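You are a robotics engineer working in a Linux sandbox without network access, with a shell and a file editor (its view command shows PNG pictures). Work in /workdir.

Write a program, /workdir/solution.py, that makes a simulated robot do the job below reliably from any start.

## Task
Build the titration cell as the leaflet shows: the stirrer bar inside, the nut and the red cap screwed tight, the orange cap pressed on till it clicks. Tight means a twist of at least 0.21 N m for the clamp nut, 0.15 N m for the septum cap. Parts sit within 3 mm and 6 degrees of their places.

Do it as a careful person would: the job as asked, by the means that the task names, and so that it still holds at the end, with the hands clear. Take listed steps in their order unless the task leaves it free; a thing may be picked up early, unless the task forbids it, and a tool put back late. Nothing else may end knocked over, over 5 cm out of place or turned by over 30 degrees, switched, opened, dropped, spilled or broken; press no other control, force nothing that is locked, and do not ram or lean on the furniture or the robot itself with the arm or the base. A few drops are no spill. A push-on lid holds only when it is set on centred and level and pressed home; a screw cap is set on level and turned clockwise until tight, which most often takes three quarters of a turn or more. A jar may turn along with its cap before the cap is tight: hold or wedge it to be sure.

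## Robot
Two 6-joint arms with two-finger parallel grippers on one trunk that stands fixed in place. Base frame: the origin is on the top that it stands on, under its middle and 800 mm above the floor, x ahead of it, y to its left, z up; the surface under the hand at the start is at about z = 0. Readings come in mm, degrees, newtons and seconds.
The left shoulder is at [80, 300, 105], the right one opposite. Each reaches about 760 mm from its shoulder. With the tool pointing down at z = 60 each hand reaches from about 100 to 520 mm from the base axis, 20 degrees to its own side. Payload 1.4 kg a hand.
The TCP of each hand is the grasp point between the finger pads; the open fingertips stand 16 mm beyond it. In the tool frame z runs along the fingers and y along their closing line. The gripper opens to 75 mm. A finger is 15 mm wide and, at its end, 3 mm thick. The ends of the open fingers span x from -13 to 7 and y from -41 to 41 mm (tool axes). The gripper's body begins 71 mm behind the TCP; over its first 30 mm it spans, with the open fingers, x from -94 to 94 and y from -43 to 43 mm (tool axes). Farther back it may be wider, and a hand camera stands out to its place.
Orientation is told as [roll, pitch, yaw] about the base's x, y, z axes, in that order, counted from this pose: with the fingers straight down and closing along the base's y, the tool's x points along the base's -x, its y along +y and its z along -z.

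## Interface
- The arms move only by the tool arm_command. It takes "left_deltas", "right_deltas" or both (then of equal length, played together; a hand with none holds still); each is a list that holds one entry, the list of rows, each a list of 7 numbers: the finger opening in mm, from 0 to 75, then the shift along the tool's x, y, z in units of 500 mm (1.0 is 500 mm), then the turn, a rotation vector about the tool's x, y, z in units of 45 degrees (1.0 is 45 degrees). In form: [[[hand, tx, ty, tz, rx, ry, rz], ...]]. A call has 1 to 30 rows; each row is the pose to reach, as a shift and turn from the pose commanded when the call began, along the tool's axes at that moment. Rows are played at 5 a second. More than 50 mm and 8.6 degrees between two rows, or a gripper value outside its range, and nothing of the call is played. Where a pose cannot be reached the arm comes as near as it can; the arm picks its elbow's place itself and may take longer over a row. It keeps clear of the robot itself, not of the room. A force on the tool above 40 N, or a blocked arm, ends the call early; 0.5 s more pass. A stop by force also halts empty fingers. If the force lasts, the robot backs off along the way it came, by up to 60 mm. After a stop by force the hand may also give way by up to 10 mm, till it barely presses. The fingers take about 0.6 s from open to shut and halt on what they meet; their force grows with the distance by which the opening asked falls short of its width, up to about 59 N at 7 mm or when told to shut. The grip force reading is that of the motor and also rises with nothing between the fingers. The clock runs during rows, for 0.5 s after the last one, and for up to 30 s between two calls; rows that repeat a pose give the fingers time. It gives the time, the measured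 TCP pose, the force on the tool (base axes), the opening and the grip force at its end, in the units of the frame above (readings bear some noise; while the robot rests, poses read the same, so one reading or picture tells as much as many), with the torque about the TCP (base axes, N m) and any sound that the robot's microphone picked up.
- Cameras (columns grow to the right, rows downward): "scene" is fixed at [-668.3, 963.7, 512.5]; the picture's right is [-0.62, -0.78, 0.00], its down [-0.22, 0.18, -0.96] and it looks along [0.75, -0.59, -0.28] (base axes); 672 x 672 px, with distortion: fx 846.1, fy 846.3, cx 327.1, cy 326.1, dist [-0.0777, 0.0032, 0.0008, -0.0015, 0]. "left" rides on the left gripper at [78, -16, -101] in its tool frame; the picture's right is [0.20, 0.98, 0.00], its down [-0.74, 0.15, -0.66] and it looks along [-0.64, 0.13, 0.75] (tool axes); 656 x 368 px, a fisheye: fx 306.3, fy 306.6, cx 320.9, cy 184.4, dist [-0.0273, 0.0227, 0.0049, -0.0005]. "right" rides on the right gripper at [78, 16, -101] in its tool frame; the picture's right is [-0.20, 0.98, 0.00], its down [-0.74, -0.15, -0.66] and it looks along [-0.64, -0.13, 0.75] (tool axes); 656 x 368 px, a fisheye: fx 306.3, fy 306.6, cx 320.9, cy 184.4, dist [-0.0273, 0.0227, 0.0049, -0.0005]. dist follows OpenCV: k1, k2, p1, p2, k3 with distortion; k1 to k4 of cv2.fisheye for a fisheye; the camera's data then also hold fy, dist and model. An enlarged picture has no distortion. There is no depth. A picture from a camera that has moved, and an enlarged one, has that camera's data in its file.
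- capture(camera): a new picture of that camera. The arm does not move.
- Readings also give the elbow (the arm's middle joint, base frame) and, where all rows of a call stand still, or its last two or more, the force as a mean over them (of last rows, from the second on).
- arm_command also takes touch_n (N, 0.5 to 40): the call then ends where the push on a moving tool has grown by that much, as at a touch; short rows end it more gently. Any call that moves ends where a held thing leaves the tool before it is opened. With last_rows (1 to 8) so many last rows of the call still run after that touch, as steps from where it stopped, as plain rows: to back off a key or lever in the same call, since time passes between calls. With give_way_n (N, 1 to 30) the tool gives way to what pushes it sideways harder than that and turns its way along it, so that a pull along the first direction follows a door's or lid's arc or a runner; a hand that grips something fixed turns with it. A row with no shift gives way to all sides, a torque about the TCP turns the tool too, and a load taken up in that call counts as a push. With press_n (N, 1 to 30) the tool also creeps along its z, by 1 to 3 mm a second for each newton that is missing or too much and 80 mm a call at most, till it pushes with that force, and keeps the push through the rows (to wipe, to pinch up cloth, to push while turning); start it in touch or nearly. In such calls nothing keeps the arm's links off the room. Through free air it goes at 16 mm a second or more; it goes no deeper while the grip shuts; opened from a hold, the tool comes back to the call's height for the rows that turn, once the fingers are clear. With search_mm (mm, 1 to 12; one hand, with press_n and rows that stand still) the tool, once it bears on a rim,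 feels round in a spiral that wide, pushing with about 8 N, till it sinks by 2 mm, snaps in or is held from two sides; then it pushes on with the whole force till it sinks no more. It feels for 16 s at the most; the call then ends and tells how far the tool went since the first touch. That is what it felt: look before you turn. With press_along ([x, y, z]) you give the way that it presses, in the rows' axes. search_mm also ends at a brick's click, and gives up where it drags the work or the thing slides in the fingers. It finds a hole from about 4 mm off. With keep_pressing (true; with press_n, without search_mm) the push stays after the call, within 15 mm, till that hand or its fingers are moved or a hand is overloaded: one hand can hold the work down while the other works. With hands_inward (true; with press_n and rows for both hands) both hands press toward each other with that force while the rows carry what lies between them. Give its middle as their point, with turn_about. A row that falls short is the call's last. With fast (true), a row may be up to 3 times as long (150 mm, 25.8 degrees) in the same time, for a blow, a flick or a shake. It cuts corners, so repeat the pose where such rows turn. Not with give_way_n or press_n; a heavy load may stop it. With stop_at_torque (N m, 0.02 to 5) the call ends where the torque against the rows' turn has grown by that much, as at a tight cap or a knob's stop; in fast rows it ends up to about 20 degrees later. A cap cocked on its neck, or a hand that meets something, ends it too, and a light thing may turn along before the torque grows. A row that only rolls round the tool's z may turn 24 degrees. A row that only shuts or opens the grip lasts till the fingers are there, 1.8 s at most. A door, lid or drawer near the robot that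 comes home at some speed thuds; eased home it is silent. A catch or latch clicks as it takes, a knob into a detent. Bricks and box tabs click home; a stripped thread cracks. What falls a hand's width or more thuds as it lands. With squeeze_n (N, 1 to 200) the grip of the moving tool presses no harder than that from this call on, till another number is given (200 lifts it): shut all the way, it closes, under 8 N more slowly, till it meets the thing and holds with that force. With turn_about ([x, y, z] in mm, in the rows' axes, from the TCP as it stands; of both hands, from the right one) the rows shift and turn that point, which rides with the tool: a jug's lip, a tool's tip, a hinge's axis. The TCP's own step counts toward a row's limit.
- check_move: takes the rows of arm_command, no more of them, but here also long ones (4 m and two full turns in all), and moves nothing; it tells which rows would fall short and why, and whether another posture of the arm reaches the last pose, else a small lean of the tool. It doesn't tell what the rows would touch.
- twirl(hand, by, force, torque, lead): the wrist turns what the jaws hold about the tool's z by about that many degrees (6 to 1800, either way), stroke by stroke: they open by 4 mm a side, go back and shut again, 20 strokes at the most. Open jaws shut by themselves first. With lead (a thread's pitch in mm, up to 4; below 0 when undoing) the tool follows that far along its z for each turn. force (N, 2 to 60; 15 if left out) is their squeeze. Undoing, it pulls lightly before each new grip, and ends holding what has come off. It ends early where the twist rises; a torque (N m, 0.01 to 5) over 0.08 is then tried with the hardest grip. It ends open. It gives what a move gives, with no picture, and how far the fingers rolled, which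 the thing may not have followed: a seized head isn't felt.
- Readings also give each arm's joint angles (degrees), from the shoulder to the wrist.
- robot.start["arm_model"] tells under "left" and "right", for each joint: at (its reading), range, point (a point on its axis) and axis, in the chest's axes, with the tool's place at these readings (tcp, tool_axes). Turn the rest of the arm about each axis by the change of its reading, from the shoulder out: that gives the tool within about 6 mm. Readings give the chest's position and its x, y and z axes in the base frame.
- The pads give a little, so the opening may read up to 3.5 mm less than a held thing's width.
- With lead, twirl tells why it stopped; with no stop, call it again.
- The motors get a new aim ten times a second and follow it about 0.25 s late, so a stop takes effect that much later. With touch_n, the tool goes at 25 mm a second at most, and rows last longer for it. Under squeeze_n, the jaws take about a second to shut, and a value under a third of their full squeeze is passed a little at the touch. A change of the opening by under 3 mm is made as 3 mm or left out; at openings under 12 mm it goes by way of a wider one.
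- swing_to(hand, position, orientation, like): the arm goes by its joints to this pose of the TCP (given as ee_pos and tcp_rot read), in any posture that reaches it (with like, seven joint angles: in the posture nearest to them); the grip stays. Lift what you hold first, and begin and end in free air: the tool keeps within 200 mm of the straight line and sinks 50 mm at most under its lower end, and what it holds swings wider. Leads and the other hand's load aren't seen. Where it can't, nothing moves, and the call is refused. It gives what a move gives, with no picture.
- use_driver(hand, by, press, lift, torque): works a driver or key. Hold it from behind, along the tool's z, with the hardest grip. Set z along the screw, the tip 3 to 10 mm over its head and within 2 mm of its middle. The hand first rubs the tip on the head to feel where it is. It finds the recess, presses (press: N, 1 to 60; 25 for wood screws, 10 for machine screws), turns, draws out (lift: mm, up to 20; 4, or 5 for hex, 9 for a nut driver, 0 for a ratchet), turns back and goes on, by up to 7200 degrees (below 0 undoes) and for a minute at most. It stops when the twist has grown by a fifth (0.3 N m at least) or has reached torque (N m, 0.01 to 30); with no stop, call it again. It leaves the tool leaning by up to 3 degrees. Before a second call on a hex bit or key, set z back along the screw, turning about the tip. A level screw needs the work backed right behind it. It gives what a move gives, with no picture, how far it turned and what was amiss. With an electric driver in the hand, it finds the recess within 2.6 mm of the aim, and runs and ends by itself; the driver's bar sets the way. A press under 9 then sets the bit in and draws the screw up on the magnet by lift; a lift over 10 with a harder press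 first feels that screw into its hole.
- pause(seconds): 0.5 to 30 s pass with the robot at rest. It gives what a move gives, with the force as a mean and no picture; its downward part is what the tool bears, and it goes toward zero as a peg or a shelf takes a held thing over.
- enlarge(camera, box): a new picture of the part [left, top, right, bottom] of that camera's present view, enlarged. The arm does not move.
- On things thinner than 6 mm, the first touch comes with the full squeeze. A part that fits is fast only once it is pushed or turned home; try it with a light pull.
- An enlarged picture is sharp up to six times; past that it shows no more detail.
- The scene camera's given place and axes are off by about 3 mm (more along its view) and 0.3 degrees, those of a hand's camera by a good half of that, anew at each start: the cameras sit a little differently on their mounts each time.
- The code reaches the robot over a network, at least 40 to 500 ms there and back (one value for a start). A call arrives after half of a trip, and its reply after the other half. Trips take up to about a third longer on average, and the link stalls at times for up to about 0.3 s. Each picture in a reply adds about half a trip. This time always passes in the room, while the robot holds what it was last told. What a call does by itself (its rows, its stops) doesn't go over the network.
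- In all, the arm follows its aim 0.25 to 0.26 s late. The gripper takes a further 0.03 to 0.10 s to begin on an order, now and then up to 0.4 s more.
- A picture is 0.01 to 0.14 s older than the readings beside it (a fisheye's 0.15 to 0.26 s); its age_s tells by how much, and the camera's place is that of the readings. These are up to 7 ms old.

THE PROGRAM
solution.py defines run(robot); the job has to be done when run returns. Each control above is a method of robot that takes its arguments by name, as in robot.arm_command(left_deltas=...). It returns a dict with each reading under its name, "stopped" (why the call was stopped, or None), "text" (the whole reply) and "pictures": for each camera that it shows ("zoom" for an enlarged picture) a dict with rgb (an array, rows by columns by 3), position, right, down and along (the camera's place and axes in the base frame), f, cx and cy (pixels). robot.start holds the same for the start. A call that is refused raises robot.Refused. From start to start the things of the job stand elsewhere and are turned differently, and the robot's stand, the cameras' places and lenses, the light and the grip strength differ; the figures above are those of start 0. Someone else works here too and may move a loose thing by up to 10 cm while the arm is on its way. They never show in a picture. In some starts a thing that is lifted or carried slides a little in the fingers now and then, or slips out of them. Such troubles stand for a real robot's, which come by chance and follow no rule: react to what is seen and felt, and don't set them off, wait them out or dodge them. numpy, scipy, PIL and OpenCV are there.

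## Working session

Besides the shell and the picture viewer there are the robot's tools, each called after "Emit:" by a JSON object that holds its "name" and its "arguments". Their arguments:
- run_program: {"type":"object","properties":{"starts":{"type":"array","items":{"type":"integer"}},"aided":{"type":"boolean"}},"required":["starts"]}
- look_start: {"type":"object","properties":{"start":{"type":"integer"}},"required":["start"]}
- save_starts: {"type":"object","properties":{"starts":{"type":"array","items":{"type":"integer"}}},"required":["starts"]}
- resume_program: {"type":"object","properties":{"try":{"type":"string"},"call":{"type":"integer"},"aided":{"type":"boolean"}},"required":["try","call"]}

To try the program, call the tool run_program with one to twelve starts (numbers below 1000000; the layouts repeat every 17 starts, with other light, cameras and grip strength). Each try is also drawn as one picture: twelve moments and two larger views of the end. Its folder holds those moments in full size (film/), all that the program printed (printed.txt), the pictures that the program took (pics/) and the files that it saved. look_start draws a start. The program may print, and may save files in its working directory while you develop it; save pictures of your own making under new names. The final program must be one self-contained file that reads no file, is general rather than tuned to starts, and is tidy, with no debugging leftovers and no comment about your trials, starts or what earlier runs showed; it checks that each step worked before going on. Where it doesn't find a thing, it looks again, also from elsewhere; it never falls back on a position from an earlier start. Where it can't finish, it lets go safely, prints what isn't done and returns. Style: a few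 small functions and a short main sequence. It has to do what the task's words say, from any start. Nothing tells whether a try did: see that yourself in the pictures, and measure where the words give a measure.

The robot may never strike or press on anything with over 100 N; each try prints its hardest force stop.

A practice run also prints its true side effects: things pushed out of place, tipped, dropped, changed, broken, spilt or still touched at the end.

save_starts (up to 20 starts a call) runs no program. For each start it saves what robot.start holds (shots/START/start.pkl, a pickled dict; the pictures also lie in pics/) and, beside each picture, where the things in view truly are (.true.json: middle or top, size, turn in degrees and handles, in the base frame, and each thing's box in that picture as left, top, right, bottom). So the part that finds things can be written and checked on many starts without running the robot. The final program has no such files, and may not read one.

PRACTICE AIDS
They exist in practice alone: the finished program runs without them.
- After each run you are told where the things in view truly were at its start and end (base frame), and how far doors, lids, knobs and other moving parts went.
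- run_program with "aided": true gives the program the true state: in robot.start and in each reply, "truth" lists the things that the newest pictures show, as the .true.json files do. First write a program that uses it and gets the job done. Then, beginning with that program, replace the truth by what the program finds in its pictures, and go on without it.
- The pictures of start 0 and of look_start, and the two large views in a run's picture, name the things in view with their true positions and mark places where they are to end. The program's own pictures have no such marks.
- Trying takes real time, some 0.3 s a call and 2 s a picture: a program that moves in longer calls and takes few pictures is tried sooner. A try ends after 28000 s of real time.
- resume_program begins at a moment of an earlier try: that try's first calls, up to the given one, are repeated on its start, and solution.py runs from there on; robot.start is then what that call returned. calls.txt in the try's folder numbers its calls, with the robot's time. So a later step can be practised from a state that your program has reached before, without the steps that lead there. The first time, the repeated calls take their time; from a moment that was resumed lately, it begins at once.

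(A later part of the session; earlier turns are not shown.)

```bash
cd /workdir; cat src/60_planning.py
```

```text
# ---------------------------------------------------------------- planning

LEANS = np.array([-140, -133, -110, -100, -90, -85, -70, -60, -45, -25, -12, 0, 8, 16, 22, 28, 34, 40, 46, 52, 60, 70,
                  80, 90, 95, 110, 130, 145, 154, 160])  # angles between the fingers and a part's axis
BEARINGS = np.arange(0, 360, 10)
FINGER_CLOUDS = {sign: np.vstack([p[p[:, 2] > -12] for p in [skin(solids, 3)]]
                                 + [p[p[:, 2] <= -12] for p in [skin(solids, 10)]])
                 for sign, solids in FINGERS.items()}
PALM_CLOUDS = {side: skin(solids, 14) for side, solids in PALMS.items()}
AIRS = (12, 6, 4)  # by how much the fingers open wider than a part to take it, the less where room is short
SLACK = 8  # and to leave it
ASLANT = 15  # the least tilt at which the stirrer bar is let go, so that it lies down under the electrodes
HOVER = 12  # how high a part is held over the one that takes it before it goes down
ROUTE_LIFTS = [(0, 0), (0, 25), (25, 0), (15, 15), (30, 30), (45, 45), (30, 90), (90, 30), (90, 90)]
FINE = 3  # at how many poses a route is checked for each one that is commanded
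SIGHTS = unit([(-0.42, 0, 1), (-0.6, 1.1, 1), (-0.6, -1.1, 1)])  # lines of sight that pass the fingers


class Mishap(Exception):
    """A step went wrong and may be tried anew."""


class Stuck(Exception):
    """A step cannot be done."""


def other(side):
    return "left" if side == "right" else "right"


def hand_cloud(side, opening):
    return np.vstack([FINGER_CLOUDS[sign] + [0, sign * opening / 2, 0] for sign in FINGERS] + [PALM_CLOUDS[side]])


def arm_cloud(bends):
    """Points around the links beyond the shoulder, for a stack of postures."""
    spine = np.concatenate([np.linspace(bends[:, i], bends[:, i + 1], n, axis=1)[:, skip:]
                            for i, (n, skip) in enumerate(((9, 5), (3, 1), (9, 1), (3, 1), (2, 1)))], 1)
    return (spine[:, :, None] + 40 * STAR).reshape(len(bends), -1, 3)


def robot_cloud(world, side, tools):
    tools = np.reshape(tools, (-1, 4, 4))
    return np.vstack([*carry(tools, hand_cloud(side, 50)), *arm_cloud(world.links[side].solve(tools)[2])])


class Room:
    """The obstacles around the hands: the bench, the robot's columns and the things not in a hand."""

    def __init__(self, world, without=(), extra=(), floor=0):
        self.world, self.floor = world, floor
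        clouds = [carry(world[name], PARTS[name].cloud) for name in world.things
                  if name not in without and world.parent[name] not in SIDES]
        self.tree = cKDTree(np.vstack([FIXTURES, *clouds, *extra]))

    def distance(self, points, limit):
        near = self.tree.query(points, distance_upper_bound=limit + 10)[0]
        return np.minimum(near, points[..., 2] + 2 - self.floor)

    def clearance(self, side, tools, cloud, limit):
        """The free gap around a hand and its arm; it counts for less away from the fingertips."""
        allowance = np.clip((-8 - cloud[:, 2]) / 8, 0, 7)
        hand = (self.distance(carry(tools, cloud), limit) - allowance).min(1)
        arm = self.distance(arm_cloud(self.world.links[side].solve(tools)[2]), limit + 15).min(1) - 15
        return np.minimum(np.minimum(hand, arm), limit)

    def rate(self, side, tools, opening, rise=(0, 0, 0), wanted=6):
        """How well a hand gets into each of the poses along `rise`: 1 is at ease, 0 not at all."""
        score, cloud = np.ones(len(tools)), hand_cloud(side, opening)
        stations = [pose(np.multiply(rise, share)) for share in ((0, 1, 0.25, 0.55) if np.any(rise) else (0,))]
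        for station in stations:
            room = self.world.links[side].solve(station @ tools, self.world.flaws[side][:6])[1]
            score = np.minimum(score, (room - 3) / 9)
        for station in stations:
            on = score > 0
            if on.any():
                gaps = self.clearance(side, station @ tools[on], cloud, wanted)
                score[on] = np.minimum(score[on], (gaps / wanted - 0.3) / 0.7)
        return np.maximum(score, 0)


def grasp(part, lean, bearing, pad=PAD):
    """A tool pose in the part's frame: by its sides or, at a lean of 90 degrees, by its ends."""
    if abs(lean) == 90:
        return leaning(part.middle, bearing, lean) @ spin(90) @ pose(-pad)
    down = np.array([np.sin(np.radians(lean)), 0, np.cos(np.radians(lean))])
    below = max((corner - pad) @ down for corner in ([7, 0, 15.5], [-4, 0, 15.5]))
    return leaning(part.tips + UP * max(below, part.middle[2] - part.tips[2]), bearing, lean) @ pose(-pad)


def span(part, holds):
    """How wide a part is between the fingers, for tool poses in its frame."""
    return np.where(abs(holds[..., 2, 1]) > 0.7, part.length, part.width)


def upright(T):
    return T[2, 2] > 0.8


def headlong(T):
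    return T[2, 2] < -0.8


def tipped(part, degrees):
    """The pose of a round part that is tipped over by an angle and touches the bench."""
    T = pose(R=rot([0, degrees, 0])) @ pose(-np.array(part.tips))
    return shifted(T, -UP * carry(T, part.cloud)[:, 2].min())


def levelled(part, T):
    """The pose of a round part spun about its axis so that its y is level."""
    if not part.round:
        return T
    y = unit(np.cross(UP, T[:3, 2])) if abs(T[2, 2]) < 0.99 else unit(np.cross(T[:3, 2], [1, 0, 0]))
    return pose(T[:3, 3], np.c_[np.cross(y, T[:3, 2]), y, T[:3, 2]])


def grasps(part, pad=PAD):
    return np.array([grasp(part, lean, bearing, pad) for lean in LEANS for bearing in BEARINGS])


def rate_holds(room, side, name, T, tools, air, seated=False):
    """Scores for tool poses that take a part at a pose, or that push it into its seat and leave it."""
    part, scores = PARTS[name], np.zeros(len(tools))
    openings = span(part, inv(T) @ tools) + air
    for opening in set(openings[openings <= 75]):
        alike = openings == opening
        scores[alike] = room.rate(side, tools[alike], opening, UP * lift_of(name, T), 6 if air >= SLACK else 3)
    for i in np.flatnonzero(scores) if seated and part.push else ():
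        scores[i] *= np.clip(room.world.links[side].most_push(tools[i], T[:3, 3]) / part.push, 0, 1) ** 8
    for snag in room.world.snags[side]:
        scores *= np.clip(0.3 + (((tools - snag) / [1, 1, 1, 120]) ** 2).sum((1, 2)), 0, 1)
    return scores


def in_sight(world, side, name, T, tools):
    """The share of a part at a pose that the hand's camera sees as it comes down to each tool pose."""
    part, eyes = PARTS[name], (tools @ world.local[side + " camera"])[:, :3, 3]
    bodies = [(PARTS[thing].solids, world[thing]) for thing in world.things
              if thing != name and norm((world[thing] - T)[:2, 3]) < PARTS[thing].size + 160]
    points = carry(T, part.tips + circle(3) * part.width / 2)
    return 1 - np.mean([hidden(point, eyes + UP * z, bodies) for point in points for z in (0, 40)], 0)


def rate_grasps(world, name, T, pad, air, seated=False):
    """Scores for all grasps of a part at a pose, by side, lean and bearing."""
    part, tools = PARTS[name], T @ grasps(PARTS[name], pad)
    room = Room(world, [name], [] if part.round else [carry(T, part.cloud)])
    scores = np.array([rate_holds(room, side, name, T, tools, air, seated)
                       * (1 if seated else 0.3 + 0.7 * in_sight(world, side, name, T, tools)) for side in SIDES])
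    ease = (1 - 0.004 * abs(LEANS - 18)) * (abs(LEANS) <= (80 if seated else 180))
    return scores.reshape(len(SIDES), len(LEANS), -1) * ease[:, None]


def middle_best(scores):
    """The best bearing, and of equally good ones the one with the best neighbours."""
    around = sum(0.05 / k * (np.roll(scores, k) + np.roll(scores, -k)) for k in range(1, 9))
    return np.argmax(scores + around * (scores > 0))


def common_grasp(part, pick, place):
    """The best grasp for both ends of a move: its score, side, lean and bearing."""
    if part.round:
        place = place.max(2, keepdims=True)
    both = np.minimum(pick, place) + 0.05 * pick * place
    s, k, _ = np.unravel_index(both.argmax(), both.shape)
    b = middle_best(pick[s, k]) if part.round else both[s, k].argmax()
    return both.max(), list(SIDES)[s], LEANS[k], BEARINGS[b]


def seat_pose(world, name):
    return world[PARTS[name].host] @ pose(PARTS[name].seat)


def lift_of(name, T):
    """How far a part has to rise to be free of the bench, of its holder or of its seat."""
    if T[2, 3] > 55:
        return max(PARTS[name].travel + HOVER, 30)
    return 40 + (50 - T[2, 3] if upright(T) and PARTS[name].foot and T[2, 3] > 3 else 0)


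def free_spots(room, radius, sides):
    """Bare places on the bench that suit the given hands, the handiest first."""
    spots = np.array([(x, y, 12) for x in range(140, 461, 20) for y in range(-440, 441, 20)], float)
    free = room.tree.query(spots)[0] - max(radius, 15)
    cost = sum(abs(norm(spots[:, :2] - (60, 300 * SIDES[side]), axis=1) - 300) ** 2 / 100 for side in sides)
    cost = np.where(free > 25, cost + 4 * np.maximum(80 - free, 0), np.inf)
    for _ in range(2):
        spot = spots[cost.argmin()]
        if np.isfinite(cost.min()):
            yield spot * [1, 1, 0]
        cost[norm(spots - spot, axis=1) < 90] = np.inf


def stopovers(world, name, T, pick, place):
    """Poses in which to leave a part on its way.  One that is upside down is left so that it topples."""
    part, sides = PARTS[name], [list(SIDES)[scores.max((1, 2)).argmax()] for scores in (pick, place)]
    if upright(T):
        ways = [] if part.foot else [spin(turn) for turn in ((0,) if part.round else (0, 90, 45, 135))]
    else:
        balance = np.degrees(np.arctan2(part.width / 2, 0.4 * part.length))
        ways = [spin(turn) @ tipped(part, 165 - balance if headlong(T) else 90) for turn in (0, 90, 180, 270)]
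    radius = max((norm(carry(way, part.hull)[:, :2], axis=1).max() for way in ways), default=0)
    return [pose(spot) @ way for spot in free_spots(Room(world, [name]), radius, sides) for way in ways]


def rate_seat(world, name, pad):
    """Scores for all grasps of a part in its seat."""
    part = PARTS[name]
    scores = rate_grasps(world, name, levelled(part, seat_pose(world, name)), pad, SLACK, True)
    if name == BAR:
        return np.stack([scores[:, abs(LEANS - lean) >= ASLANT].max(1) * (abs(lean) != 90) for lean in LEANS], 1)
    if part.twist:
        return 0.2 * scores + 0.8 * np.min([np.roll(scores, k, 2) for k in range(-2, 3)], 0)
    return scores


def plan_move(world, name, aside=False):
    """How to take a part, if at all: the side, the grasp in its frame, the fingers' opening and, if it is
    to be put aside or no grasp suits both it and its seat, a pose on the bench where to leave it."""
    part, T = PARTS[name], levelled(PARTS[name], world[name])
    pad = PAD if upright(T) else np.array([1, 0, max(12, 17.5 - part.width / 2)])  # the tips stay over the bench
    for air in AIRS:
        pick = rate_grasps(world, name, T, pad, air)
        if pick.max() > 0.25:
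            break
    place = pick * 0 if aside else rate_seat(world, name, pad)
    best, stopover = common_grasp(part, pick, place), None
    for rest in stopovers(world, name, T, pick, pick if aside else place) if best[0] < 0.25 and pick.any() else ():
        there = rate_grasps(world, name, rest, pad, AIRS[0])
        first = common_grasp(part, pick, there)
        score = 0.7 * min(first[0], 1 if aside or headlong(T) else common_grasp(part, there, place)[0])
        if score > best[0]:
            best, stopover = (score, *first[1:]), rest
        if best[0] > 0.4:
            break
    if best[0] <= 0:
        return None
    held = grasp(part, *best[2:], pad)
    return best[1], inv(world[name]) @ T @ held, float(span(part, held)) + air, stopover


def in_the_way(world, name):
    """The loose part, if any, that keeps the hands from another and can itself be put aside."""
    loose = [thing for thing in STEPS if thing != name and world.knows(thing) and not world.parent[thing]]
    for thing in sorted(loose, key=lambda thing: norm((world[thing] - world[name])[:2, 3]))[:3]:
        T = world.local.pop(thing)
        cleared = plan_move(world, name)
        world.local[thing] = T
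        if cleared and plan_move(world, thing, True):
            return thing
    return None


def holding_turn(world, side, name, T, seated):
    """The turn of a part's pose that suits the hand that holds it."""
    part, held = PARTS[name], world.local[name]
    turns = np.array([spin(b) for b in (BEARINGS if part.round else [0])])
    if name == BAR and seated:
        turns = np.array([turn for turn in grasps(part) @ held if angle(turn[:3, 2], UP) > ASLANT - 3])
    scores = rate_holds(Room(world), side, name, T, T @ turns @ inv(held), SLACK if seated else AIRS[0], seated)
    return turns[middle_best(scores)]


def joint_path(link, ends, rise, lifts):
    """Closely spaced readings from one to another: straight up, on up at the shoulder or wholly, and down."""
    first, last, *over = link.solve(np.array([shifted(T, UP * z) for z in (0, rise) for T in ends]))[0]
    over = np.clip(over, link.range[:, 0] + 6, link.range[:, 1] - 6)
    high = [np.r_[q[0], link.raised(0, 0)[1:5], q[5]] if by > 50 else q - [0, by, 0, 0, 0, 0]
            for q, by in zip(over, lifts)]
    stops = [first, over[0], *high, over[1], last] if rise else [first, *high, last]
    steps = [np.linspace(a, b, FINE * int(np.max(abs(b - a) * [1, 1, 1, 0.7, 0.7, 0.5]) / 4 + 1) + 1)[1:]
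             for a, b in zip(stops, stops[1:]) if norm(b - a) > 0]
    return np.array([link.forward(q)[0] for q in np.vstack([first, *steps])])


def keeps_clear(tools, gaps):
    """Whether a route's gaps to the things are wide all along, and narrow only where it begins or ends so."""
    least = [gaps[end] - 3 + 0.1 * norm(tools[:, :3, 3] - tools[end, :3, 3], axis=1) for end in (0, -1)]
    return (gaps > np.minimum(np.min(least, 0), 15)).all()


def routes(world, side, goal, load, rise):
    """Rows of readings that take a hand to a pose, high and clear of everything, the best first."""
    link, room, ways = world.links[side], Room(world), []
    other_arm = cKDTree(robot_cloud(world, other(side), world[other(side)]))
    cloud = np.vstack([hand_cloud(side, world.opening[side])[::4], *load])
    ends = world.read[side], world.reading_for(side, goal)
    truly = world[side] @ inv(ends[0]), goal @ inv(ends[1])
    for lifts in ROUTE_LIFTS:
        reads = joint_path(link, ends, rise, lifts)
        tools = np.where(np.arange(len(reads))[:, None, None] < len(reads) / 2, *truly) @ reads
        gaps = room.clearance(side, tools, cloud, 35)
        if keeps_clear(tools, gaps):
            reads, tools, gaps = reads[::FINE], tools[::FINE], gaps[::FINE]
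            body = np.hstack([carry(tools, cloud), arm_cloud(link.solve(tools)[2])])
            apart = other_arm.query(body, distance_upper_bound=70)[0].min(1).clip(0, 70) - 25
            off_axis = norm((carry(reads, link.crank[None])[:, 0] - link.base)[:, :2], axis=1) - 55
            cramped = max(min(10, *off_axis[[0, -1]] - 1) - off_axis.min(), min(10, apart[0] + 7) - apart.min(), 0)
            moves, low = np.diff(tools[:, :3, 3], axis=0), body[1:, :, 2].min(1) < 140
            narrow = (35 - np.minimum.reduce([gaps, off_axis, apart])).sum()
            cost = norm(moves, axis=1).sum() + 4 * norm(moves[low, :2], axis=1).sum() + 3 * narrow
            ways.append((cramped, cost, reads))
    return [reads for cramped, _, reads in sorted(ways, key=lambda way: way[:2])[:4] if cramped < 10]


def viewpoint(world, side, targets, distance, keep_off=(), unlike=(), without=None, bodies=(), floor=0):
    """A pose from which a hand's camera sees the target points, from another side than given eyes."""
    middle, camera = np.mean(targets, 0), world.local[side + " camera"][:3, 3]
    attitudes = [leaning((0, 0, 0), bearing, lean) for lean in range(0, 61, 12) for bearing in range(0, 360, 15)]
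    tools, sights, ranges = map(np.array, zip(*itertools.product(attitudes, SIGHTS, (0.8, 1, 1.25, 1.6))))
    rays = np.einsum("nij,nj->ni", tools[:, :3, :3], sights)
    eyes = middle - rays * distance * ranges[:, None]
    tools[:, :3, 3] = eyes - tools[:, :3, :3] @ camera
    score = Room(world, extra=keep_off, floor=floor).rate(side, tools, 75, wanted=55)
    score *= np.exp(-((rays[:, 2] + 0.65) / 0.5) ** 2 - abs(np.log(ranges)) - 0.5 * abs(sights[:, 1]))
    for eye in unlike:
        score *= np.clip(norm(np.cross(rays, unit(middle - eye)), axis=1) + 0.1, 0, 0.95)
    best, choice = 0, None
    for i in np.argsort(-score):
        if score[i] <= best:
            break
        screens = world.screens(eyes[i], middle, 30, without) + list(bodies)
        score[i] *= (1 - 0.95 * hidden(eyes[i], np.array(targets), screens).mean()) ** 2
        for cloud in keep_off:
            offsets = cloud - eyes[i]
            nearer = offsets @ rays[i] < norm(middle - eyes[i]) - 70
            score[i] *= np.clip(norm(np.cross(offsets[nearer], rays[i]), axis=1).min(initial=50) / 25, 0.1, 1)
        if score[i] > best:
            best, choice = score[i], tools[i]
    return choice
```

```bash
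cd /workdir; cat src/70_rig.py; cat src/55_world.py
```

```text
# ---------------------------------------------------------------- moving and looking

def line(A, B, mm, degrees=5):
    step = gap(A, B)
    count = int(max(norm(step[:3]) / mm, norm(step[3:]) / degrees)) + 1
    return [nudged(A, step * (k + 1) / count) for k in range(count)]


class Rig:
    """The robot, steered in the frame in which its cameras see the things."""

    def __init__(self, robot):
        self.robot, self.reply, self.world = robot, robot.start, World(robot.start)
        self.aim, self.grip = dict(self.world.read), {side: 75 for side in SIDES}
        self.heard, self.taken_from = "", None
        self.lenses = {side: View(robot.start["pictures"][side], side + " camera") for side in SIDES}

    def rows(self, side, poses):
        """Poses as the rows of a call, with turns that run on past 180 degrees."""
        R, rows, turn = self.aim[side][:3, :3], [], np.zeros(3)
        for T in poses:
            step = gap(self.aim[side], T)
            turn = min(step[3:], step[3:] - 360 * unit(step[3:]), key=lambda way: norm(way - turn))
            rows.append([self.grip[side], *(step[:3] @ R / 500).tolist(), *(turn @ R / 45).tolist()])
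        return {side + "_deltas": [rows]}

    def play(self, side, poses, rest=0, **options):
        """Command a hand through poses, given as readings.  True if it was not stopped."""
        poses = [T for A, B in zip([self.aim[side], *poses], poses) for T in line(A, B, 30, 5.9)]
        poses += (poses or [self.aim[side]])[-1:] * rest
        for k in range(0, len(poses), 30):
            self.reply = self.robot.arm_command(**self.rows(side, poses[k:k + 30]), **options)
            self.aim[side] = poses[k:k + 30][-1]
            self.heard += "".join(row for row in self.reply["text"].splitlines() if row.startswith("heard"))
            for hand in SIDES:
                self.world.moved(hand, tool_pose(self.reply, hand), self.reply[hand + "_opening"])
            halted = self.reply["stopped"] or "out of reach" in self.reply["text"]
            if halted:
                self.aim[side] = self.world.read[side]
            self.check_hold()
            if halted:
                return False
        return True

    def check_hold(self):
        for side in SIDES:
            for name in self.load(side):
                if self.world.opening[side] < 0.4 * PARTS[name].width:
                    self.world.hand_over(name, None)
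                    raise Mishap(f"the {name} slipped out of the fingers")

    def fingers(self, side, opening, **options):
        self.grip[side] = opening
        self.play(side, [], rest=4, **options)
        return self.world.opening[side]

    def shift(self, side, by, mm=10):
        return self.play(side, line(self.aim[side], shifted(self.aim[side], by), mm), rest=1)

    def settle(self, side, goal, tolerance=0.6, point=PAD, tries=5):
        """Bring a hand through free air to a true pose, till one point of it is within tolerance."""
        wanted = self.world.reading_for(side, goal)
        for k in range(tries):
            self.aim[side] = read = self.world.read[side]
            error = gap(read, wanted)
            if norm(carry(read, point) - carry(wanted, point)) < tolerance and norm(error[3:]) < 1.5 * tolerance:
                break
            if not self.play(side, line(read, nudged(read, error * (0.8 if k else 1)), 10, 3), rest=2):
                return False
        return True

    def load(self, side):
        return [name for name in self.world.things if self.world.parent[name] == side]

    def can_pass(self, side, reads, then):
        """Whether the robot says that a hand gets along a route, and from its end to some true poses."""
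        poses = [*reads[::-(len(reads) // 24 + 1)][::-1][1:], *(self.world.reading_for(side, T) for T in then)]
        return "short" not in self.robot.check_move(**self.rows(side, poses))["text"]

    def travel(self, side, goal, then=(), rehearse=True):
        """Take a hand to a true pose, high over everything.  True if it got there."""
        load = [carry(self.world.local[name], PARTS[name].cloud[::12]) for name in self.load(side)]
        self.aim[side] = self.world.read[side]
        for reads in (reads for rise in (0, 30, 60) for reads in routes(self.world, side, goal, load, rise)):
            if rehearse and not self.can_pass(side, reads, then):
                continue
            if self.play(side, reads[1:], rest=2):
                return True
            got_to = np.argmin([norm(gap(self.world.read[side], read)) for read in reads])
            self.play(side, reads[max(got_to - 3, 0):got_to][::-1], rest=1)
            break
        return False

    def park(self, side, turret=40, roll=-70):
        """Hold a hand high; by default out of the way, with its camera turned to the middle of the bench."""
        link = self.world.links[side]
        read = link.forward(link.raised(turret, roll))[0]
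        for rehearse in (True, False):
            if norm(gap(self.world.read[side], read)) > 15:
                if self.travel(side, self.world.true_tool(side, read)[0], rehearse=rehearse):
                    break

    def reach(self, side, goal, then=()):
        """Travel to a pose, if need be with the other hand ever farther out of the way."""
        for turret in (40, 100):
            if self.travel(side, goal, then):
                return True
            self.park(other(side), turret)
        return self.travel(side, goal, then)

    def picture(self, side, points=None):
        """What a hand's camera sees, enlarged around some points if given."""
        lens = self.lenses[side]
        lens.T = self.world[side + " camera"]
        uv = np.zeros((0, 2)) if points is None else lens.project(points)
        uv = uv[lens.inside(uv, -20)]
        if len(uv):
            half = np.clip(np.ptp(uv, axis=0).max() / 2 + 10, 55, 180)
            middle = np.clip((uv.min(0) + uv.max(0)) / 2, half, lens.size - half)
            frame = np.r_[middle - half, middle + half].astype(int).tolist()
            picture = self.robot.enlarge(camera=side, box=frame)["pictures"]["zoom"]
        else:
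            picture = self.robot.capture(camera=side)["pictures"][side]
        view = View(picture, side + " camera")
        view.T, view.cast = lens.T, lens.cast
        return view

    def look(self, side, name, least=SEEN, strict=False):
        """Measure a thing in a new picture; True if it was seen."""
        margin = 0.6 * STAR[:, None] * self.world.reach(name, side + " camera")
        points = np.vstack(carry(self.world[name], PARTS[name].hull) + margin)
        return self.world.measure(self.picture(side, points), name, least, strict)


# ---------------------------------------------------------------- what is where

FLAWS = np.r_[1.5, 2, 2, 3, 2, 2, [0.7] * 4, 2, 2, 3]  # joint offsets, sag, shift of the base
DRIFT = np.r_[[1.0] * 3, [0.3] * 3]                    # what else changes from posture to posture
SEEN, FOUND, CLEAR = 0.35, 0.42, 0.55                  # shares of a thing's edges that fit a picture


def spread(mm, degrees):
    return np.diag(np.square(np.r_[np.broadcast_to(mm, 3), np.broadcast_to(degrees, 3)]))


class World:
    """A Kalman filter over the arms' flaws, the cameras' mounts and the poses of the things.

    Each thing and camera is kept relative to its parent: the bench (None), a hand or a thing.
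    """

    def __init__(self, start):
        self.links = {side: Linkage(start, side) for side in SIDES}
        self.flaws = {side: np.zeros(len(FLAWS) + 6) for side in SIDES}
        self.read = {side: tool_pose(start, side) for side in SIDES}
        self.opening = {side: start[side + "_opening"] for side in SIDES}
        self.parent, self.local, self.slot, size = {}, {}, {}, 0
        self.snags = {side: [] for side in SIDES}  # tool poses at which something went wrong
        for name in [*SIDES, *(side + " camera" for side in SIDES), *PARTS]:
            self.slot[name] = slice(size, size + (len(FLAWS) + 6 if name in SIDES else 6))
            size = self.slot[name].stop
        self.P = np.zeros((size, size))
        for side, sign in SIDES.items():
            self.P[self.slot[side], self.slot[side]] = np.diag(np.r_[FLAWS, DRIFT] ** 2)
            mount = inv(self.read[side]) @ View(start["pictures"][side]).T
            self.put(side + " camera", pose((77.7, -16.1 * sign, -101), mount[:3, :3]), spread(1, 0.25), side)

    @property
    def things(self):
        return [name for name in PARTS if self.knows(name)]

    def knows(self, name):
        return name is None or name in SIDES or name in self.local and self.knows(self.parent[name])

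    def put(self, name, local, doubt, parent=None):
        slot = self.slot[name]
        self.parent[name], self.local[name] = parent, local
        self.P[slot], self.P[:, slot] = 0, 0
        self.P[slot, slot] = doubt

    def forget(self, name):
        self.local.pop(name, None)

    def loosen(self, name, doubt):
        self.P[self.slot[name], self.slot[name]] += doubt

    def true_tool(self, side, read):
        """Where a hand truly is at a reading, and how that depends on the arm's flaws."""
        link, flaws = self.links[side], self.flaws[side]
        q = link.solve(read)[0][0]
        plain, points, axes = link.forward(q)
        load = np.cross(UP, carry(plain, [-30, 0, -100]) - points)
        bend = np.c_[np.eye(6), np.diag((load * axes).sum(1) / 300)[:, 1:5]]
        T, points, axes = link.forward(q + bend @ flaws[:10])
        T = nudged(shifted(T @ inv(plain) @ read, flaws[10:13]), flaws[13:])
        joints = np.c_[np.radians(np.cross(axes, T[:3, 3] - points)), axes].T
        return T, np.c_[joints @ bend, np.eye(6)[:, :3], np.eye(6)]

    def reading_for(self, side, T):
        read = T
        for _ in range(4):
            read = read @ inv(self.true_tool(side, read)[0]) @ T
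        return read

    def locate(self, name):
        """A pose, and how errors of the state nudge it."""
        J = np.zeros((6, len(self.P)))
        if name is None:
            return np.eye(4), J
        if name in SIDES:
            T, J[:, self.slot[name]] = self.true_tool(name, self.read[name])
            return T, J
        base, J = self.locate(self.parent[name])
        T = base @ self.local[name]
        J = lever(T[:3, 3] - base[:3, 3]) @ J
        J[:, self.slot[name]] += np.kron(np.eye(2), base[:3, :3])
        return T, J

    def __getitem__(self, name):
        return self.locate(name)[0]

    def against(self, name, other):
        """A pose, and how errors of the state nudge it as seen from another."""
        (T, J), (base, K) = self.locate(name), self.locate(other)
        return T, J - lever(T[:3, 3] - base[:3, 3]) @ K

    def hand_over(self, name, parent):
        """From now on the thing moves with another parent."""
        (T, J), base, F = self.against(name, parent), self[parent], np.eye(len(self.P))
        F[self.slot[name]] = np.kron(np.eye(2), base[:3, :3].T) @ J
        self.parent[name], self.local[name], self.P = parent, inv(base) @ T, F @ self.P @ F.T

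    def moved(self, side, read, opening):
        step = gap(self.read[side], read)
        kept = np.exp(-norm(step[:3]) / 300 - norm(step[3:]) / 60)
        drift = slice(self.slot[side].stop - 6, self.slot[side].stop)
        self.flaws[side][-6:] *= kept
        self.P[drift] *= kept
        self.P[:, drift] *= kept
        self.P[drift, drift] += np.diag(DRIFT ** 2) * (1 - kept ** 2)
        self.read[side], self.opening[side] = read, opening

    def learn(self, J, doubt, step, H):
        """Take in a fit that moved a pose by `step`, from a prior `doubt`, with information H."""
        gain = self.P @ J.T
        change = gain @ np.linalg.solve(doubt, step)
        self.P = self.P - gain @ np.linalg.solve(np.eye(6) + H @ doubt, H) @ gain.T
        self.P = (self.P + self.P.T) / 2
        for side in SIDES:
            self.flaws[side] += change[self.slot[side]]
        for name in self.local:
            self.local[name] = nudged(self.local[name], change[self.slot[name]])

    def constrain(self, name, rows, misses, tolerances):
        """Take in that a thing's own pose has to change by `misses` along the given rows."""
        J, rows = np.eye(len(self.P))[self.slot[name]], rows / np.array(tolerances)[:, None]
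        doubt, H = J @ self.P @ J.T, rows.T @ rows
        self.learn(J, doubt, np.linalg.solve(inv(doubt) + H, rows.T @ np.divide(misses, tolerances)), H)

    def arm_bodies(self, side, T):
        fingers = [(FINGERS[sign], T @ pose([0, sign * self.opening[side] / 2, 0])) for sign in FINGERS]
        return [(PALMS[side][:2], T)] + fingers + self.links[side].bodies(T)

    def both_arms(self):
        return [body for side in SIDES for body in self.arm_bodies(side, self[side])]

    def screens(self, eye, target, radius, without=None):
        """The bodies near the line from the eye to a ball around a target."""
        found, ray = [], target - eye
        for name in self.things:
            T = self[name]
            middle = carry(T, PARTS[name].middle)
            share = np.clip((middle - eye) @ ray / (ray @ ray), 0, 1)
            if name != without and norm(eye + share * ray - middle) < PARTS[name].size + share * radius + 5:
                found.append((PARTS[name].solids, T))
        return found

    def reach(self, name, camera):
        """How far across a camera's line of sight a thing may be from where it is expected."""
        T, J = self.against(name, camera)
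        middle = carry(T, PARTS[name].middle)
        ray = unit(middle - self[camera][:3, 3])
        across = (np.eye(3) - np.outer(ray, ray)) @ lever(middle - T[:3, 3])[:3] @ J
        return min(3 * np.sqrt(np.linalg.eigvalsh(across @ self.P @ across.T)[-1]), 80)

    def shows(self, view, name):
        """Set a view up for a thing; returns the share of it that should be in plain sight."""
        part, T = PARTS[name], self[name]
        view.T = self[view.camera]
        view.screens = self.screens(view.eye, carry(T, part.middle), part.size, name) + self.both_arms()
        return view.shown(carry(T, part.cloud[::len(part.cloud) // 100]))

    def match(self, view, name, strict=False, blur=None):
        """Fit a thing to a picture.  Returns how well it fits (0 to 1), and what `learn` takes."""
        self.shows(view, name)
        part, (T, J) = PARTS[name], self.against(name, view.camera)
        middle = carry(T, part.middle)
        ray, doubt, reach = middle - view.eye, J @ self.P @ J.T, self.reach(name, view.camera)
        bias = spread(0.1 + part.size / 600, 0.1 + 6 / part.size)
        bias[:3, :3] += np.outer(ray, ray) * (0.005 + 0.15 / part.size) ** 2
        doubt = doubt + lever(T[:3, 3] - middle) @ bias @ lever(T[:3, 3] - middle).T
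        cell = 0.3 + min(part.size / 40, reach / 8)
        starts = [T] if blur or reach < 2.5 else [T] + seek(view, part.solids, [T], reach + 2, cell)
        best = (0, None)
        for start in starts:
            fitted, H, share = fit(view, part.solids, start, T, doubt, blur or max(1.3, 1.5 * cell), strict)
            step = gap(T, fitted)
            share /= 1 + (step @ np.linalg.solve(doubt, step) / 50) ** 2
            if share > best[0]:
                best = (share, (J, doubt, step, H))
        return best

    def measure(self, view, name, least=SEEN, strict=False):
        """Learn from a picture of a thing, if it shows.  Where it fits badly, the filter may be too sure."""
        (share, lesson), sure = self.match(view, name, strict), self.P.copy()
        if share < CLEAR and (self.parent[name] in SIDES or self.shows(view, name) > 0.6):
            self.unsettle(name)
            second = self.match(view, name, strict)
            if second[0] > max(share + 0.08, FOUND):
                share, lesson = second
            else:
                self.P = sure
        if share > least:
            self.learn(*lesson)
        return share > least

    def unsettle(self, name):
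        """Allow for both hands, and a thing that is not seated, being some millimetres off."""
        if self.parent[name] not in PARTS:
            self.loosen(name, spread(3, 2.5) if self.parent[name] or PARTS[name].round else spread(1.5, 0.7))
        for side in SIDES:
            drift = slice(self.slot[side].stop - 6, self.slot[side].stop)
            self.P[drift, drift] += np.diag(2 * DRIFT) ** 2
```

```bash
cd /workdir; ls runs | tail -20; ls runs/038_start444 runs/038_start445; cat runs/038_start444/printed.txt; echo; cat runs/038_start445/printed.txt; sed -n 620,660p runs/038_start444/calls.txt | cut -c1-220; cat dev/timeline.py
```

```text
036_start413
036_start415
036_start422
037_start430
037_start431
037_start432
037_start433
037_start434
037_start435
037_start436
037_start437
037_start438
037_start439
037_start440
037_start441
038_start442
038_start443
038_start444
038_start445
038_start446
runs/038_start444:
calls.txt
film
film.png
pics
printed.txt
solution.py

runs/038_start445:
calls.txt
film
film.png
pics
printed.txt
solution.py
in place: stirrer bar
in place: lid
tight: clamp nut, 0.42 N m
in place: clamp nut
the septum slipped out of the fingers
the septum is lost; not done: septum, red cap, yellow stopper, blue electrode, green electrode, drying tube, orange cap

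in place: stirrer bar
in place: lid
tight: clamp nut, 0.40 N m
in place: clamp nut
the septum does not go in
the septum cannot be set down
the septum cannot be set down
the septum cannot be set down
the septum cannot be set down
the septum cannot be set down
the septum could not be put in place; not done: septum, red cap, yellow stopper, blue electrode, green electrode, drying tube, orange cap
the septum cannot be set down; the hands may not be clear
620 1404.6 s arm_command
621 1405.8 s arm_command
622 1407.0 s arm_command
623 1408.2 s arm_command
624 1408.3 s enlarge
625 1409.9 s arm_command
626 1411.1 s arm_command
627 1412.3 s arm_command
628 1413.5 s arm_command
629 1414.7 s arm_command
630 1414.8 s enlarge
631 1416.2 s arm_command
632 1417.3 s arm_command
633 1418.5 s arm_command
634 1419.7 s arm_command
635 1420.9 s arm_command
636 1422.5 s arm_command
637 1425.1 s arm_command
638 1425.2 s enlarge
639 1428.4 s check_move
640 1435.0 s arm_command
641 1436.2 s arm_command
642 1438.7 s check_move
643 1440.8 s arm_command
644 1442.2 s arm_command
645 1444.0 s check_move
646 1450.4 s arm_command
647 1451.8 s arm_command
648 1453.0 s check_move
649 1459.6 s arm_command
650 1460.8 s arm_command
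651 1468.5 s check_move
652 1474.9 s arm_command
653 1475.0 s enlarge
654 1479.4 s check_move
655 1485.8 s arm_command
656 1490.1 s check_move
657 1494.9 s arm_command
658 1495.0 s enlarge
659 1500.4 s check_move
660 1506.2 s arm_command
"""timeline.py run t0 t1 [out.png] : calls and pictures of an unaided try between two times"""
import glob,json,os,sys,cv2,numpy as np
r,t0,t1=sys.argv[1],float(sys.argv[2]),float(sys.argv[3])
pics=[f for f in sorted(glob.glob(r+'/pics/*.json'),key=lambda f:int(os.path.basename(f).split('_')[0])) if not os.path.basename(f).startswith('000')]
out='';tiles=[]
for l in open(r+'/calls.txt'):
    c,t,_,n=l.split()[:4]; t=float(t); f=pics.pop(0) if n in('capture','enlarge') else None
    if t0<t<t1:
        if f:
            j=json.load(open(f)); out+='\n%s %.0fs %s %s |'%(c,t,os.path.basename(f)[:-5],[round(x) for x in j['position']])
            im=cv2.imread(f[:-4]+'png'); k=min(260/im.shape[1],200/im.shape[0]); im=cv2.resize(im,None,fx=k,fy=k,interpolation=cv2.INTER_AREA)
            tile=np.zeros((200,260,3),np.uint8); tile[:im.shape[0],:im.shape[1]]=im; cv2.putText(tile,'%s %.0fs'%(c,t),(4,16),0,.55,(0,255,255),2); tiles.append(tile)
        elif n!='check_move': out+=' %s:%.0f'%(c,t)
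        else: out+=' c'
print(out)
if len(sys.argv)>4:
    tiles+=[tiles[0]*0]*(-len(tiles)%5); cv2.imwrite(sys.argv[4],np.vstack([np.hstack(tiles[i:i+5]) for i in range(0,len(tiles),5)]))
```

```bash
cd /workdir; cat src/75_finding.py; cat dev/main12.py; cat dev/patch.py
```

```text
# ---------------------------------------------------------------- finding things

HUES = {"red": (2, 9, 0.25), "orange": (23.5, 8, 0.3), "green": (137, 25, 0.22), "blue": (222, 7, 0.45),
        "yellow": (44, 10, 0.3), "brass": (48, 17, 0.25), "tan": (42, 20, 0.1), "pale blue": (208, 8, 0.2)}
POSTS = [(10, 60), (-40, 90), (-60, 110), (-20, -90), (10, -110)]  # turret and roll of the raised hand
HOLDERS = ["electrode holder", "stopper holder"]
LARGE = ["lid", "stand", *HOLDERS]
SMALL = [name for colour in [*HUES, "grey"] for name in STEPS if PARTS[name].round and PARTS[name].colour == colour]


def bench(cell, height=0):
    """A grid of places over the bench."""
    x, y = np.meshgrid(np.arange(-80, 720, cell), np.arange(-720, 720, cell), indexing="ij")
    return np.dstack([x, y, np.full(x.shape, height)]).astype(float)


def from_above(view, image, places):
    """The values of an image at those of the places that are near enough to the camera."""
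    values = cv2.remap(np.float32(image), np.float32(view.project(places)), None, cv2.INTER_LINEAR)
    return values * (norm(places - view.eye, axis=2) < 600)


def tint(view, colour):
    """How well each pixel has a colour (0 to 1), with the camera's cast taken out."""
    hue, saturation, value = cv2.split(cv2.cvtColor(np.float32(view.smooth / view.cast / 255), cv2.COLOR_RGB2HSV))
    if colour in HUES:
        middle, width, least = HUES[colour]
        glare = 0.6 * ((middle + 60) % 120 - 60) * (view.smooth.max(2) > 240)  # glare shifts the hue this way
        off = wrap(hue - middle) - np.clip(wrap(hue - middle), np.minimum(glare, 0), np.maximum(glare, 0))
        return np.exp(-(off / width) ** 4) * np.clip((saturation - least) / 0.08 + 0.5, 0, 1)
    if colour in ("white", "paper"):
        strength = (value - 0.33) / 0.15
    else:
        around = cv2.medianBlur(np.uint8(np.clip(value * 255, 0, 255)), 21) / 255
        strength = (abs(np.log((value + 0.05) / (around + 0.05))) - 0.04) / 0.7
    return np.float32(np.clip(strength, 0, 1) * np.clip((0.3 - saturation) / 0.1, 0, 1))


def silhouette(view, clouds):
    """The pixels within the outline of any of some convex clouds."""
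    mask = np.zeros(view.rgb.shape[:2], np.uint8)
    for points in clouds:
        points = points[(points - view.eye) @ view.T[:3, 2] > 5]
        if len(points) > 2:
            cv2.fillConvexPoly(mask, cv2.convexHull(np.int32(np.clip(view.project(points), -9e3, 9e3).round())), 1)
    return mask


def pieces(bodies):
    return [carry(T, solid.rough) for solids, T in bodies for solid in solids]


def uncovered(world, view, colour="grey"):
    """The pixels that show neither the robot nor a known thing that could pass for this colour."""
    unlike = {"grey": [], "white": [], "pale blue": [], "paper": ["leaflet"]}.get(colour, ["stand", *HOLDERS])
    bodies = [(PARTS[name].solids, world[name]) for name in world.things if name not in unlike]
    return 1 - cv2.dilate(silhouette(view, pieces(bodies + world.both_arms() + MOUNTS)), np.ones((5, 5)))


def spots(world, view, part):
    """Places where a picture shows a patch of a part's colour and size, the clearest first."""
    cell = max(2, part.mark_radius / 5)
    places, radius = bench(cell, part.mark[2] + part.foot), part.mark_radius / cell
    free = uncovered(world, view, part.colour)
    plan, shown = (from_above(view, image, places) for image in (tint(view, part.colour) * free, free))
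    middle, around = (cv2.GaussianBlur(plan, (0, 0), k * radius) for k in (0.6, 1.6))
    score = (middle - 1.3 * around) * (cv2.GaussianBlur(shown, (0, 0), 0.6 * radius) > 0.6)
    peaks = (score == cv2.dilate(score, np.ones((int(2 * radius) | 1,) * 2))) & (score > 0.06)
    return places[peaks][np.argsort(-score[peaks])]


def likeness(world, view, part, T):
    """How well a part's colour fills its outline and stays inside it (at most 1)."""
    paint, free = tint(view, part.colour), uncovered(world, view, part.colour)
    inside = silhouette(view, [carry(T, part.paint)])
    width = int(0.2 * np.sqrt(inside.sum())) + 1
    around = cv2.dilate(inside, np.ones((2 * width + 1,) * 2)) * (1 - inside)
    return (((2 * paint - 1) * inside - paint * around) * free).sum() / ((inside * free).sum() + 20)


def rests(part):
    """The ways in which a thing may rest, each with the doubt in its tilt and turn."""
    if not part.round:
        return [([spin(a) for a in range(0, 360, 10)], (0.2, 0.2, 10))]
    fallen = [([tipped(part, tilt)], (0.2, 0.2, 1)) if tilt == 180 else
              ([spin(a) @ tipped(part, tilt) for a in range(0, 360, 15)], (5, 5, 10)) for tilt in part.tilts]
    return [([pose(UP * part.foot)], (1, 1, 1) if part.foot else (0.2, 0.2, 1)), *fallen]


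def on_ray(eye, point, height):
    return eye + (point - eye) * (height - eye[2]) / (point[2] - eye[2])


def recognise(world, view, name, spot):
    """Fit a thing to a spot of its colour.  If edges and colour speak for it, it becomes known."""
    part, best = PARTS[name], (0.62, None, None)
    in_view = 0.5 if part.round else 0.4 if name in world.parent.values() else 0.8  # what it carries hides it
    for poses, degrees in rests(part):
        guesses = [shifted(T, on_ray(view.eye, spot, mark[2]) - mark) for T in poses for mark in [carry(T, part.mark)]]
        view.screens = world.screens(view.eye, spot, 2 * part.size) + world.both_arms()
        for T in seek(view, part.solids, guesses, 4 + part.mark_radius * 0.7, 0.3 + part.size / 50, 4):
            place = on_ray(view.eye, T[:3, 3], poses[0][2, 3])
            prior = pose(place, T[:3, :3]), spread((50, 50, 1 if place[2] > 3 else 0.2), degrees)
            world.put(name, *prior)
            (share, lesson), shown = world.match(view, name, True, 1 + part.size / 25), world.shows(view, name)
            world.forget(name)
            if share > 0.42 and shown > in_view:
                plain = name == "lid" or part.colour in ("white", "grey")
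                colour = 0.1 if plain else likeness(world, view, part, nudged(prior[0], lesson[2]))
                evidence = share + colour * (0.1 if name in HOLDERS else 0.3) - (0 if upright(T) else 0.05)
                if colour >= 0.1 and evidence > best[0]:
                    best = (evidence, prior, lesson)
    if best[1]:
        world.put(name, *best[1])
        world.learn(*best[2])


def missing(world, names):
    return [name for name in names if not world.knows(name)]


def scan(rig, side, names):
    """Correct an arm's flaws by the large things that its camera sees, then look for the named things."""
    world, view = rig.world, rig.picture(side)
    for name in filter(world.knows, LARGE):
        if world.shows(view, name) > 0.6 and norm(world[name][:3, 3] - view.eye) < 600:
            world.measure(view, name, CLEAR, True)
    for name in missing(world, names):
        part, view.T = PARTS[name], world[view.camera]
        for spot in spots(world, view, part)[:3 if part.round else 5]:
            if not world.knows(name):
                around = spot + STAR * (norm(part.hull - part.mark, axis=1).max() + 10)
                recognise(world, rig.picture(side, around) if part.round else view, name, spot)
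    view.T = world[view.camera]
    return view


def tour(rig):
    """Take each hand, held high, through its posts; yields the side at each of them."""
    for side in SIDES:
        rig.grip[side] = 10
        for post in POSTS:
            rig.park(side, *post)
            yield side
        rig.park(side)


def place_leaflet(world, sightings):
    """Find the pose at which the leaflet looks white in all pictures, and the bench around it does not."""
    slope = np.linspace((0, -91, 7), (0, 30, 180), 10)
    inside = [*np.linspace((-204, -91, 7), (204, -91, 7), 20), *(slope + (204, 0, 0)), *(slope - (204, 0, 0))]
    outside = [*np.linspace((-204, -106, 0), (204, -106, 0), 20), *(slope + (218, 0, 0)), *(slope - (218, 0, 0))]
    best = np.array([540.0, 0, -90])
    for span, count in (((130, 600, 15), (21, 61, 7)), ((14, 60, 5), (9, 25, 9))):
        tries = best + np.array(list(itertools.product(*map(np.linspace, np.negative(span), span, count))))
        places = carry(np.array([pose((x, y, 0)) @ spin(turn) for x, y, turn in tries]), np.array(inside + outside))
        white, shown = sum(np.array([from_above(view, image, places) for image in images])
                           for view, *images in sightings)
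        score = (2 * white - shown) / (shown + 1) @ np.repeat([1, -0.7], 40) / 68
        best = tries[score.argmax()]
    if score.max() > 0.1:
        world.put("leaflet", pose((*best[:2], 0)) @ spin(best[2]), spread(3, 1))


def survey(rig):
    """Find everything.  The large things come first, as they show the arms' flaws and hide the others."""
    world = rig.world
    for names, checks in ((LARGE, []), (LARGE, [LARGE]), (SMALL, [LARGE, SMALL])):
        sightings = []
        for side in tour(rig):
            view = scan(rig, side, names)
            free = uncovered(world, view, "paper")
            sightings.append((view, tint(view, "paper") * free, free))
        place_leaflet(world, sightings)
        for group in checks:
            search(rig, group)
    for name in world.things:
        if not upright(world[name]):
            tell_ends(rig, name)


def visit(rig, points, eyes, name=None):
    """Take a hand to where it sees some points, from high up and unlike earlier eyes.  Returns its side."""
    world = rig.world
    for side in sorted(SIDES, key=lambda side: -SIDES[side] * points[:, 1].mean()):
        rig.park(other(side))
        keep_off = [robot_cloud(world, other(side), world[other(side)])]
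        goal = viewpoint(world, side, points, 300, keep_off, eyes[-2:], name, floor=105)
        rig.grip[side] = 10
        if goal is not None and rig.travel(side, goal):
            eyes.append(world[side + " camera"][:3, 3])
            return side
    return None


def sweep(rig, names):
    """Look from the posts, which suit large things best, till none of the named ones is missing."""
    for side in tour(rig):
        scan(rig, side, names)
        if not missing(rig.world, names):
            break


def search(rig, names, near=None):
    """Look from ever new places, first around a given one, till each named thing is seen from two sides."""
    world, places = rig.world, bench(20, 10)
    need = np.float32(norm(places[..., :2] - (60, 0), axis=2) < 620) * (places[..., 0] < 590)
    if near is not None:
        need += 100 * np.exp(-(norm(places[..., :2] - near[:2], axis=2) / 110) ** 2)
    need *= Room(world).tree.query(places)[0] > 5
    eyes, doubtful = [], list(names)
    for attempt in range(33):
        for name in filter(world.knows, list(doubtful)):
            if inspect(rig, name):
                doubtful.remove(name)
            else:
                world.forget(name)
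        if not doubtful:
            break
        if attempt % 11 == 0 and set(doubtful) & set(LARGE):
            sweep(rig, names)
            continue
        target = places.reshape(-1, 3)[cv2.GaussianBlur(need, (0, 0), 2.5).argmax()]
        side = visit(rig, target + circle(6) * 30, eyes)
        if side:
            view = scan(rig, side, names)
            near_enough = norm(places - view.eye, axis=2) < 480
            need *= 1 - 0.85 * from_above(view, uncovered(world, view), places) * near_enough
        need *= 1 - 0.6 * np.float32(norm(places - target, axis=2) < 60)


def inspect(rig, name):
    """Look at where a thing should be, if need be from a second side.  False if it is not there."""
    world, part = rig.world, PARTS[name]
    eyes = [world[side + " camera"][:3, 3] for side in SIDES]
    for _ in range(2):
        side = visit(rig, carry(world[name], part.cloud[::len(part.cloud) // 20]), eyes, name)
        if side is None or rig.look(side, name, CLEAR if name in HOLDERS else FOUND, True):
            return True
    return False


def other_rests(part, T):
    """The poses on the bench that a part at a pose could be taken for."""
    bearing = np.degrees(np.arctan2(T[1, 2], T[0, 2]))
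    ways = [spin(bearing + turn) @ tipped(part, tilt) for tilt in (0, *part.tilts)
            for turn in ((0, 180) if tilt % 180 else (0,))]
    return [shifted(way, carry(T - way, part.mark) * [1, 1, 0]) for way in ways if angle(way[:3, 2], T[:3, 2]) > 15]


def tell_ends(rig, name):
    """See from three sides whether a part that may have fallen rests otherwise than it seemed."""
    world, part = rig.world, PARTS[name]
    ways = [world[name], *other_rests(part, world[name])]
    eyes, votes, around = [], 5 * np.eye(len(ways))[0], np.vstack([carry(way, part.hull) for way in ways])
    for _ in range(3):
        side = visit(rig, around[::len(around) // 30 + 1], eyes, name)
        if side:
            view = rig.picture(side, around)
            for k, way in enumerate(ways):
                world.put(name, way, spread((4, 4, 1), 3))
                votes[k] += (world.match(view, name)[0] - 0.45) * len(view.outline(part.solids, way, 1)[0])
    world.put(name, ways[votes.argmax()], spread((4, 4, 1), 3))
    inspect(rig, name)


def find_again(rig, name, near):
    """Search for a thing that is not where it was, and see how it lies now."""
    world, part = rig.world, PARTS[name]
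    world.forget(name)
    search(rig, [name], near)
    if not world.knows(name) and name not in HOLDERS:
        raise Stuck(f"the {name} is lost")
    if 180 in part.tilts or not upright(world[name]):
        tell_ends(rig, name)
_run=run
def wrap_log(fn,after=None,before=None):
    f=globals()[fn]
    def g(*a,**k):
        if before: before(*a)
        r=f(*a,**k)
        if after: after(r,*a)
        return r
    globals()[fn]=g
def print(*a): say('PRINT',*a,'c%d t%d'%(Dev.calls,Dev.clock)); sys.stdout.write(' '.join(map(str,a))+'\n') if not str(a[0]).startswith('in place') else 0
def st(tag): return lambda r,rig,side,name,*a: status(rig,side,name,tag+(' %s'%r if isinstance(r,(bool,np.bool_)) else ' %.2f'%r if isinstance(r,float) else ''))
wrap_log('survey',lambda r,rig: say('SURVEY %d calls %d pics %.0fs'%(Dev.calls,Dev.n,Dev.clock),errors(rig.world)))
wrap_log('install',lambda r,rig,name: say('truth',Dev.truth.get(name),np.array(off_seat(rig.world,name)) if rig.world.knows(name) else ''),lambda rig,name: (say('==',name,'c%d'%Dev.calls),setattr(Dev,'name',name)))
wrap_log('plan_move',lambda r,w,name,*a: say('no plan',name) if not r else say('plan',r[0],'lean %.0f'%angle(r[1][:3,2],-UP),'stop',None if r[3] is None else (r[3][:3,3],r[3][:3,2]),'air',r[2]-PARTS[name].width))
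wrap_log('take',lambda r,rig,name: say('held',rig.world.local[name][:3,3],rig.world.local[name][:3,2],rig.reply[r+'_opening']))
wrap_log('bring',lambda r,rig,side,name: say('hands',r[1]))
for fn in ('align','lower','push_home','regrip','tighten'): wrap_log(fn,st(fn))
wrap_log('press',lambda r,rig,side,p,f: status(rig,side,Dev.name,'pressed %d'%f),lambda rig,side,p,f: status(rig,side,Dev.name,'seen'))
wrap_log('let_go',lambda r,rig,side,name,p: say('let go',name,p,'c%d'%Dev.calls))
wrap_log('inspect',lambda r,rig,name: say('inspect',name,r,'c%d'%Dev.calls))
wrap_log('stroke_range',lambda r,*a: say('range',r))
def _sw(r,rig,side,axis,deg,step):
    if deg<0: say('  turn %.1f did %.1f tw %.2f'%(deg,gap(Dev.before,rig.world[side])[5],twist(rig,side,axis)),r,rig.reply[side+'_wrist_force'],rig.reply[side+'_finger_force'])
wrap_log('swing_hand',_sw,lambda rig,side,*a: setattr(Dev,'before',rig.world[side]))
wrap_log('find_again',lambda r,rig,name,near: say('refound',name,*([rig.world[name][:3,3],rig.world[name][:3,2]] if rig.world.knows(name) else ['NOT']),Dev.known.get(name),'c%d'%Dev.calls))
_play=Rig.play
def play(self,side,poses,rest=0,**o):
    r=_play(self,side,poses,rest,**o)
    if norm(self.reply[side+'_wrist_force'])>9: say('   F',Dev.calls,self.reply[side+'_wrist_force'],'lag',gap(self.world.read[side],self.aim[side]))
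    return r
Rig.play=play
def run(robot):
    _run(instrument(robot))
wrap_log('routes',lambda r,w,side,*a: say('   ? no route',side,a[-1],'c%d'%Dev.calls) if not r else 0)
import re
def sub(f,a,b,n=1):
    p='/workdir/src/'+f; s=open(p).read(); assert s.count(a)>=1,(f,a[:60]); assert n==0 or s.count(a)==n,(f,a[:60],s.count(a)); open(p,'w').write(s.replace(a,b))
def fn(f,name,new,indent=''):
    """replace a whole def"""
    p='/workdir/src/'+f; s=open(p).read(); m=re.search(r'^%sdef %s\(.*?(?=^\n+(%s)?\S|\Z)'%(indent,name,indent),s,re.S|re.M); assert m,name
    rest=s[m.end():]
    open(p,'w').write(s[:m.start()]+(new.strip('\n')+'\n'+rest if new else rest.lstrip('\n')))
```

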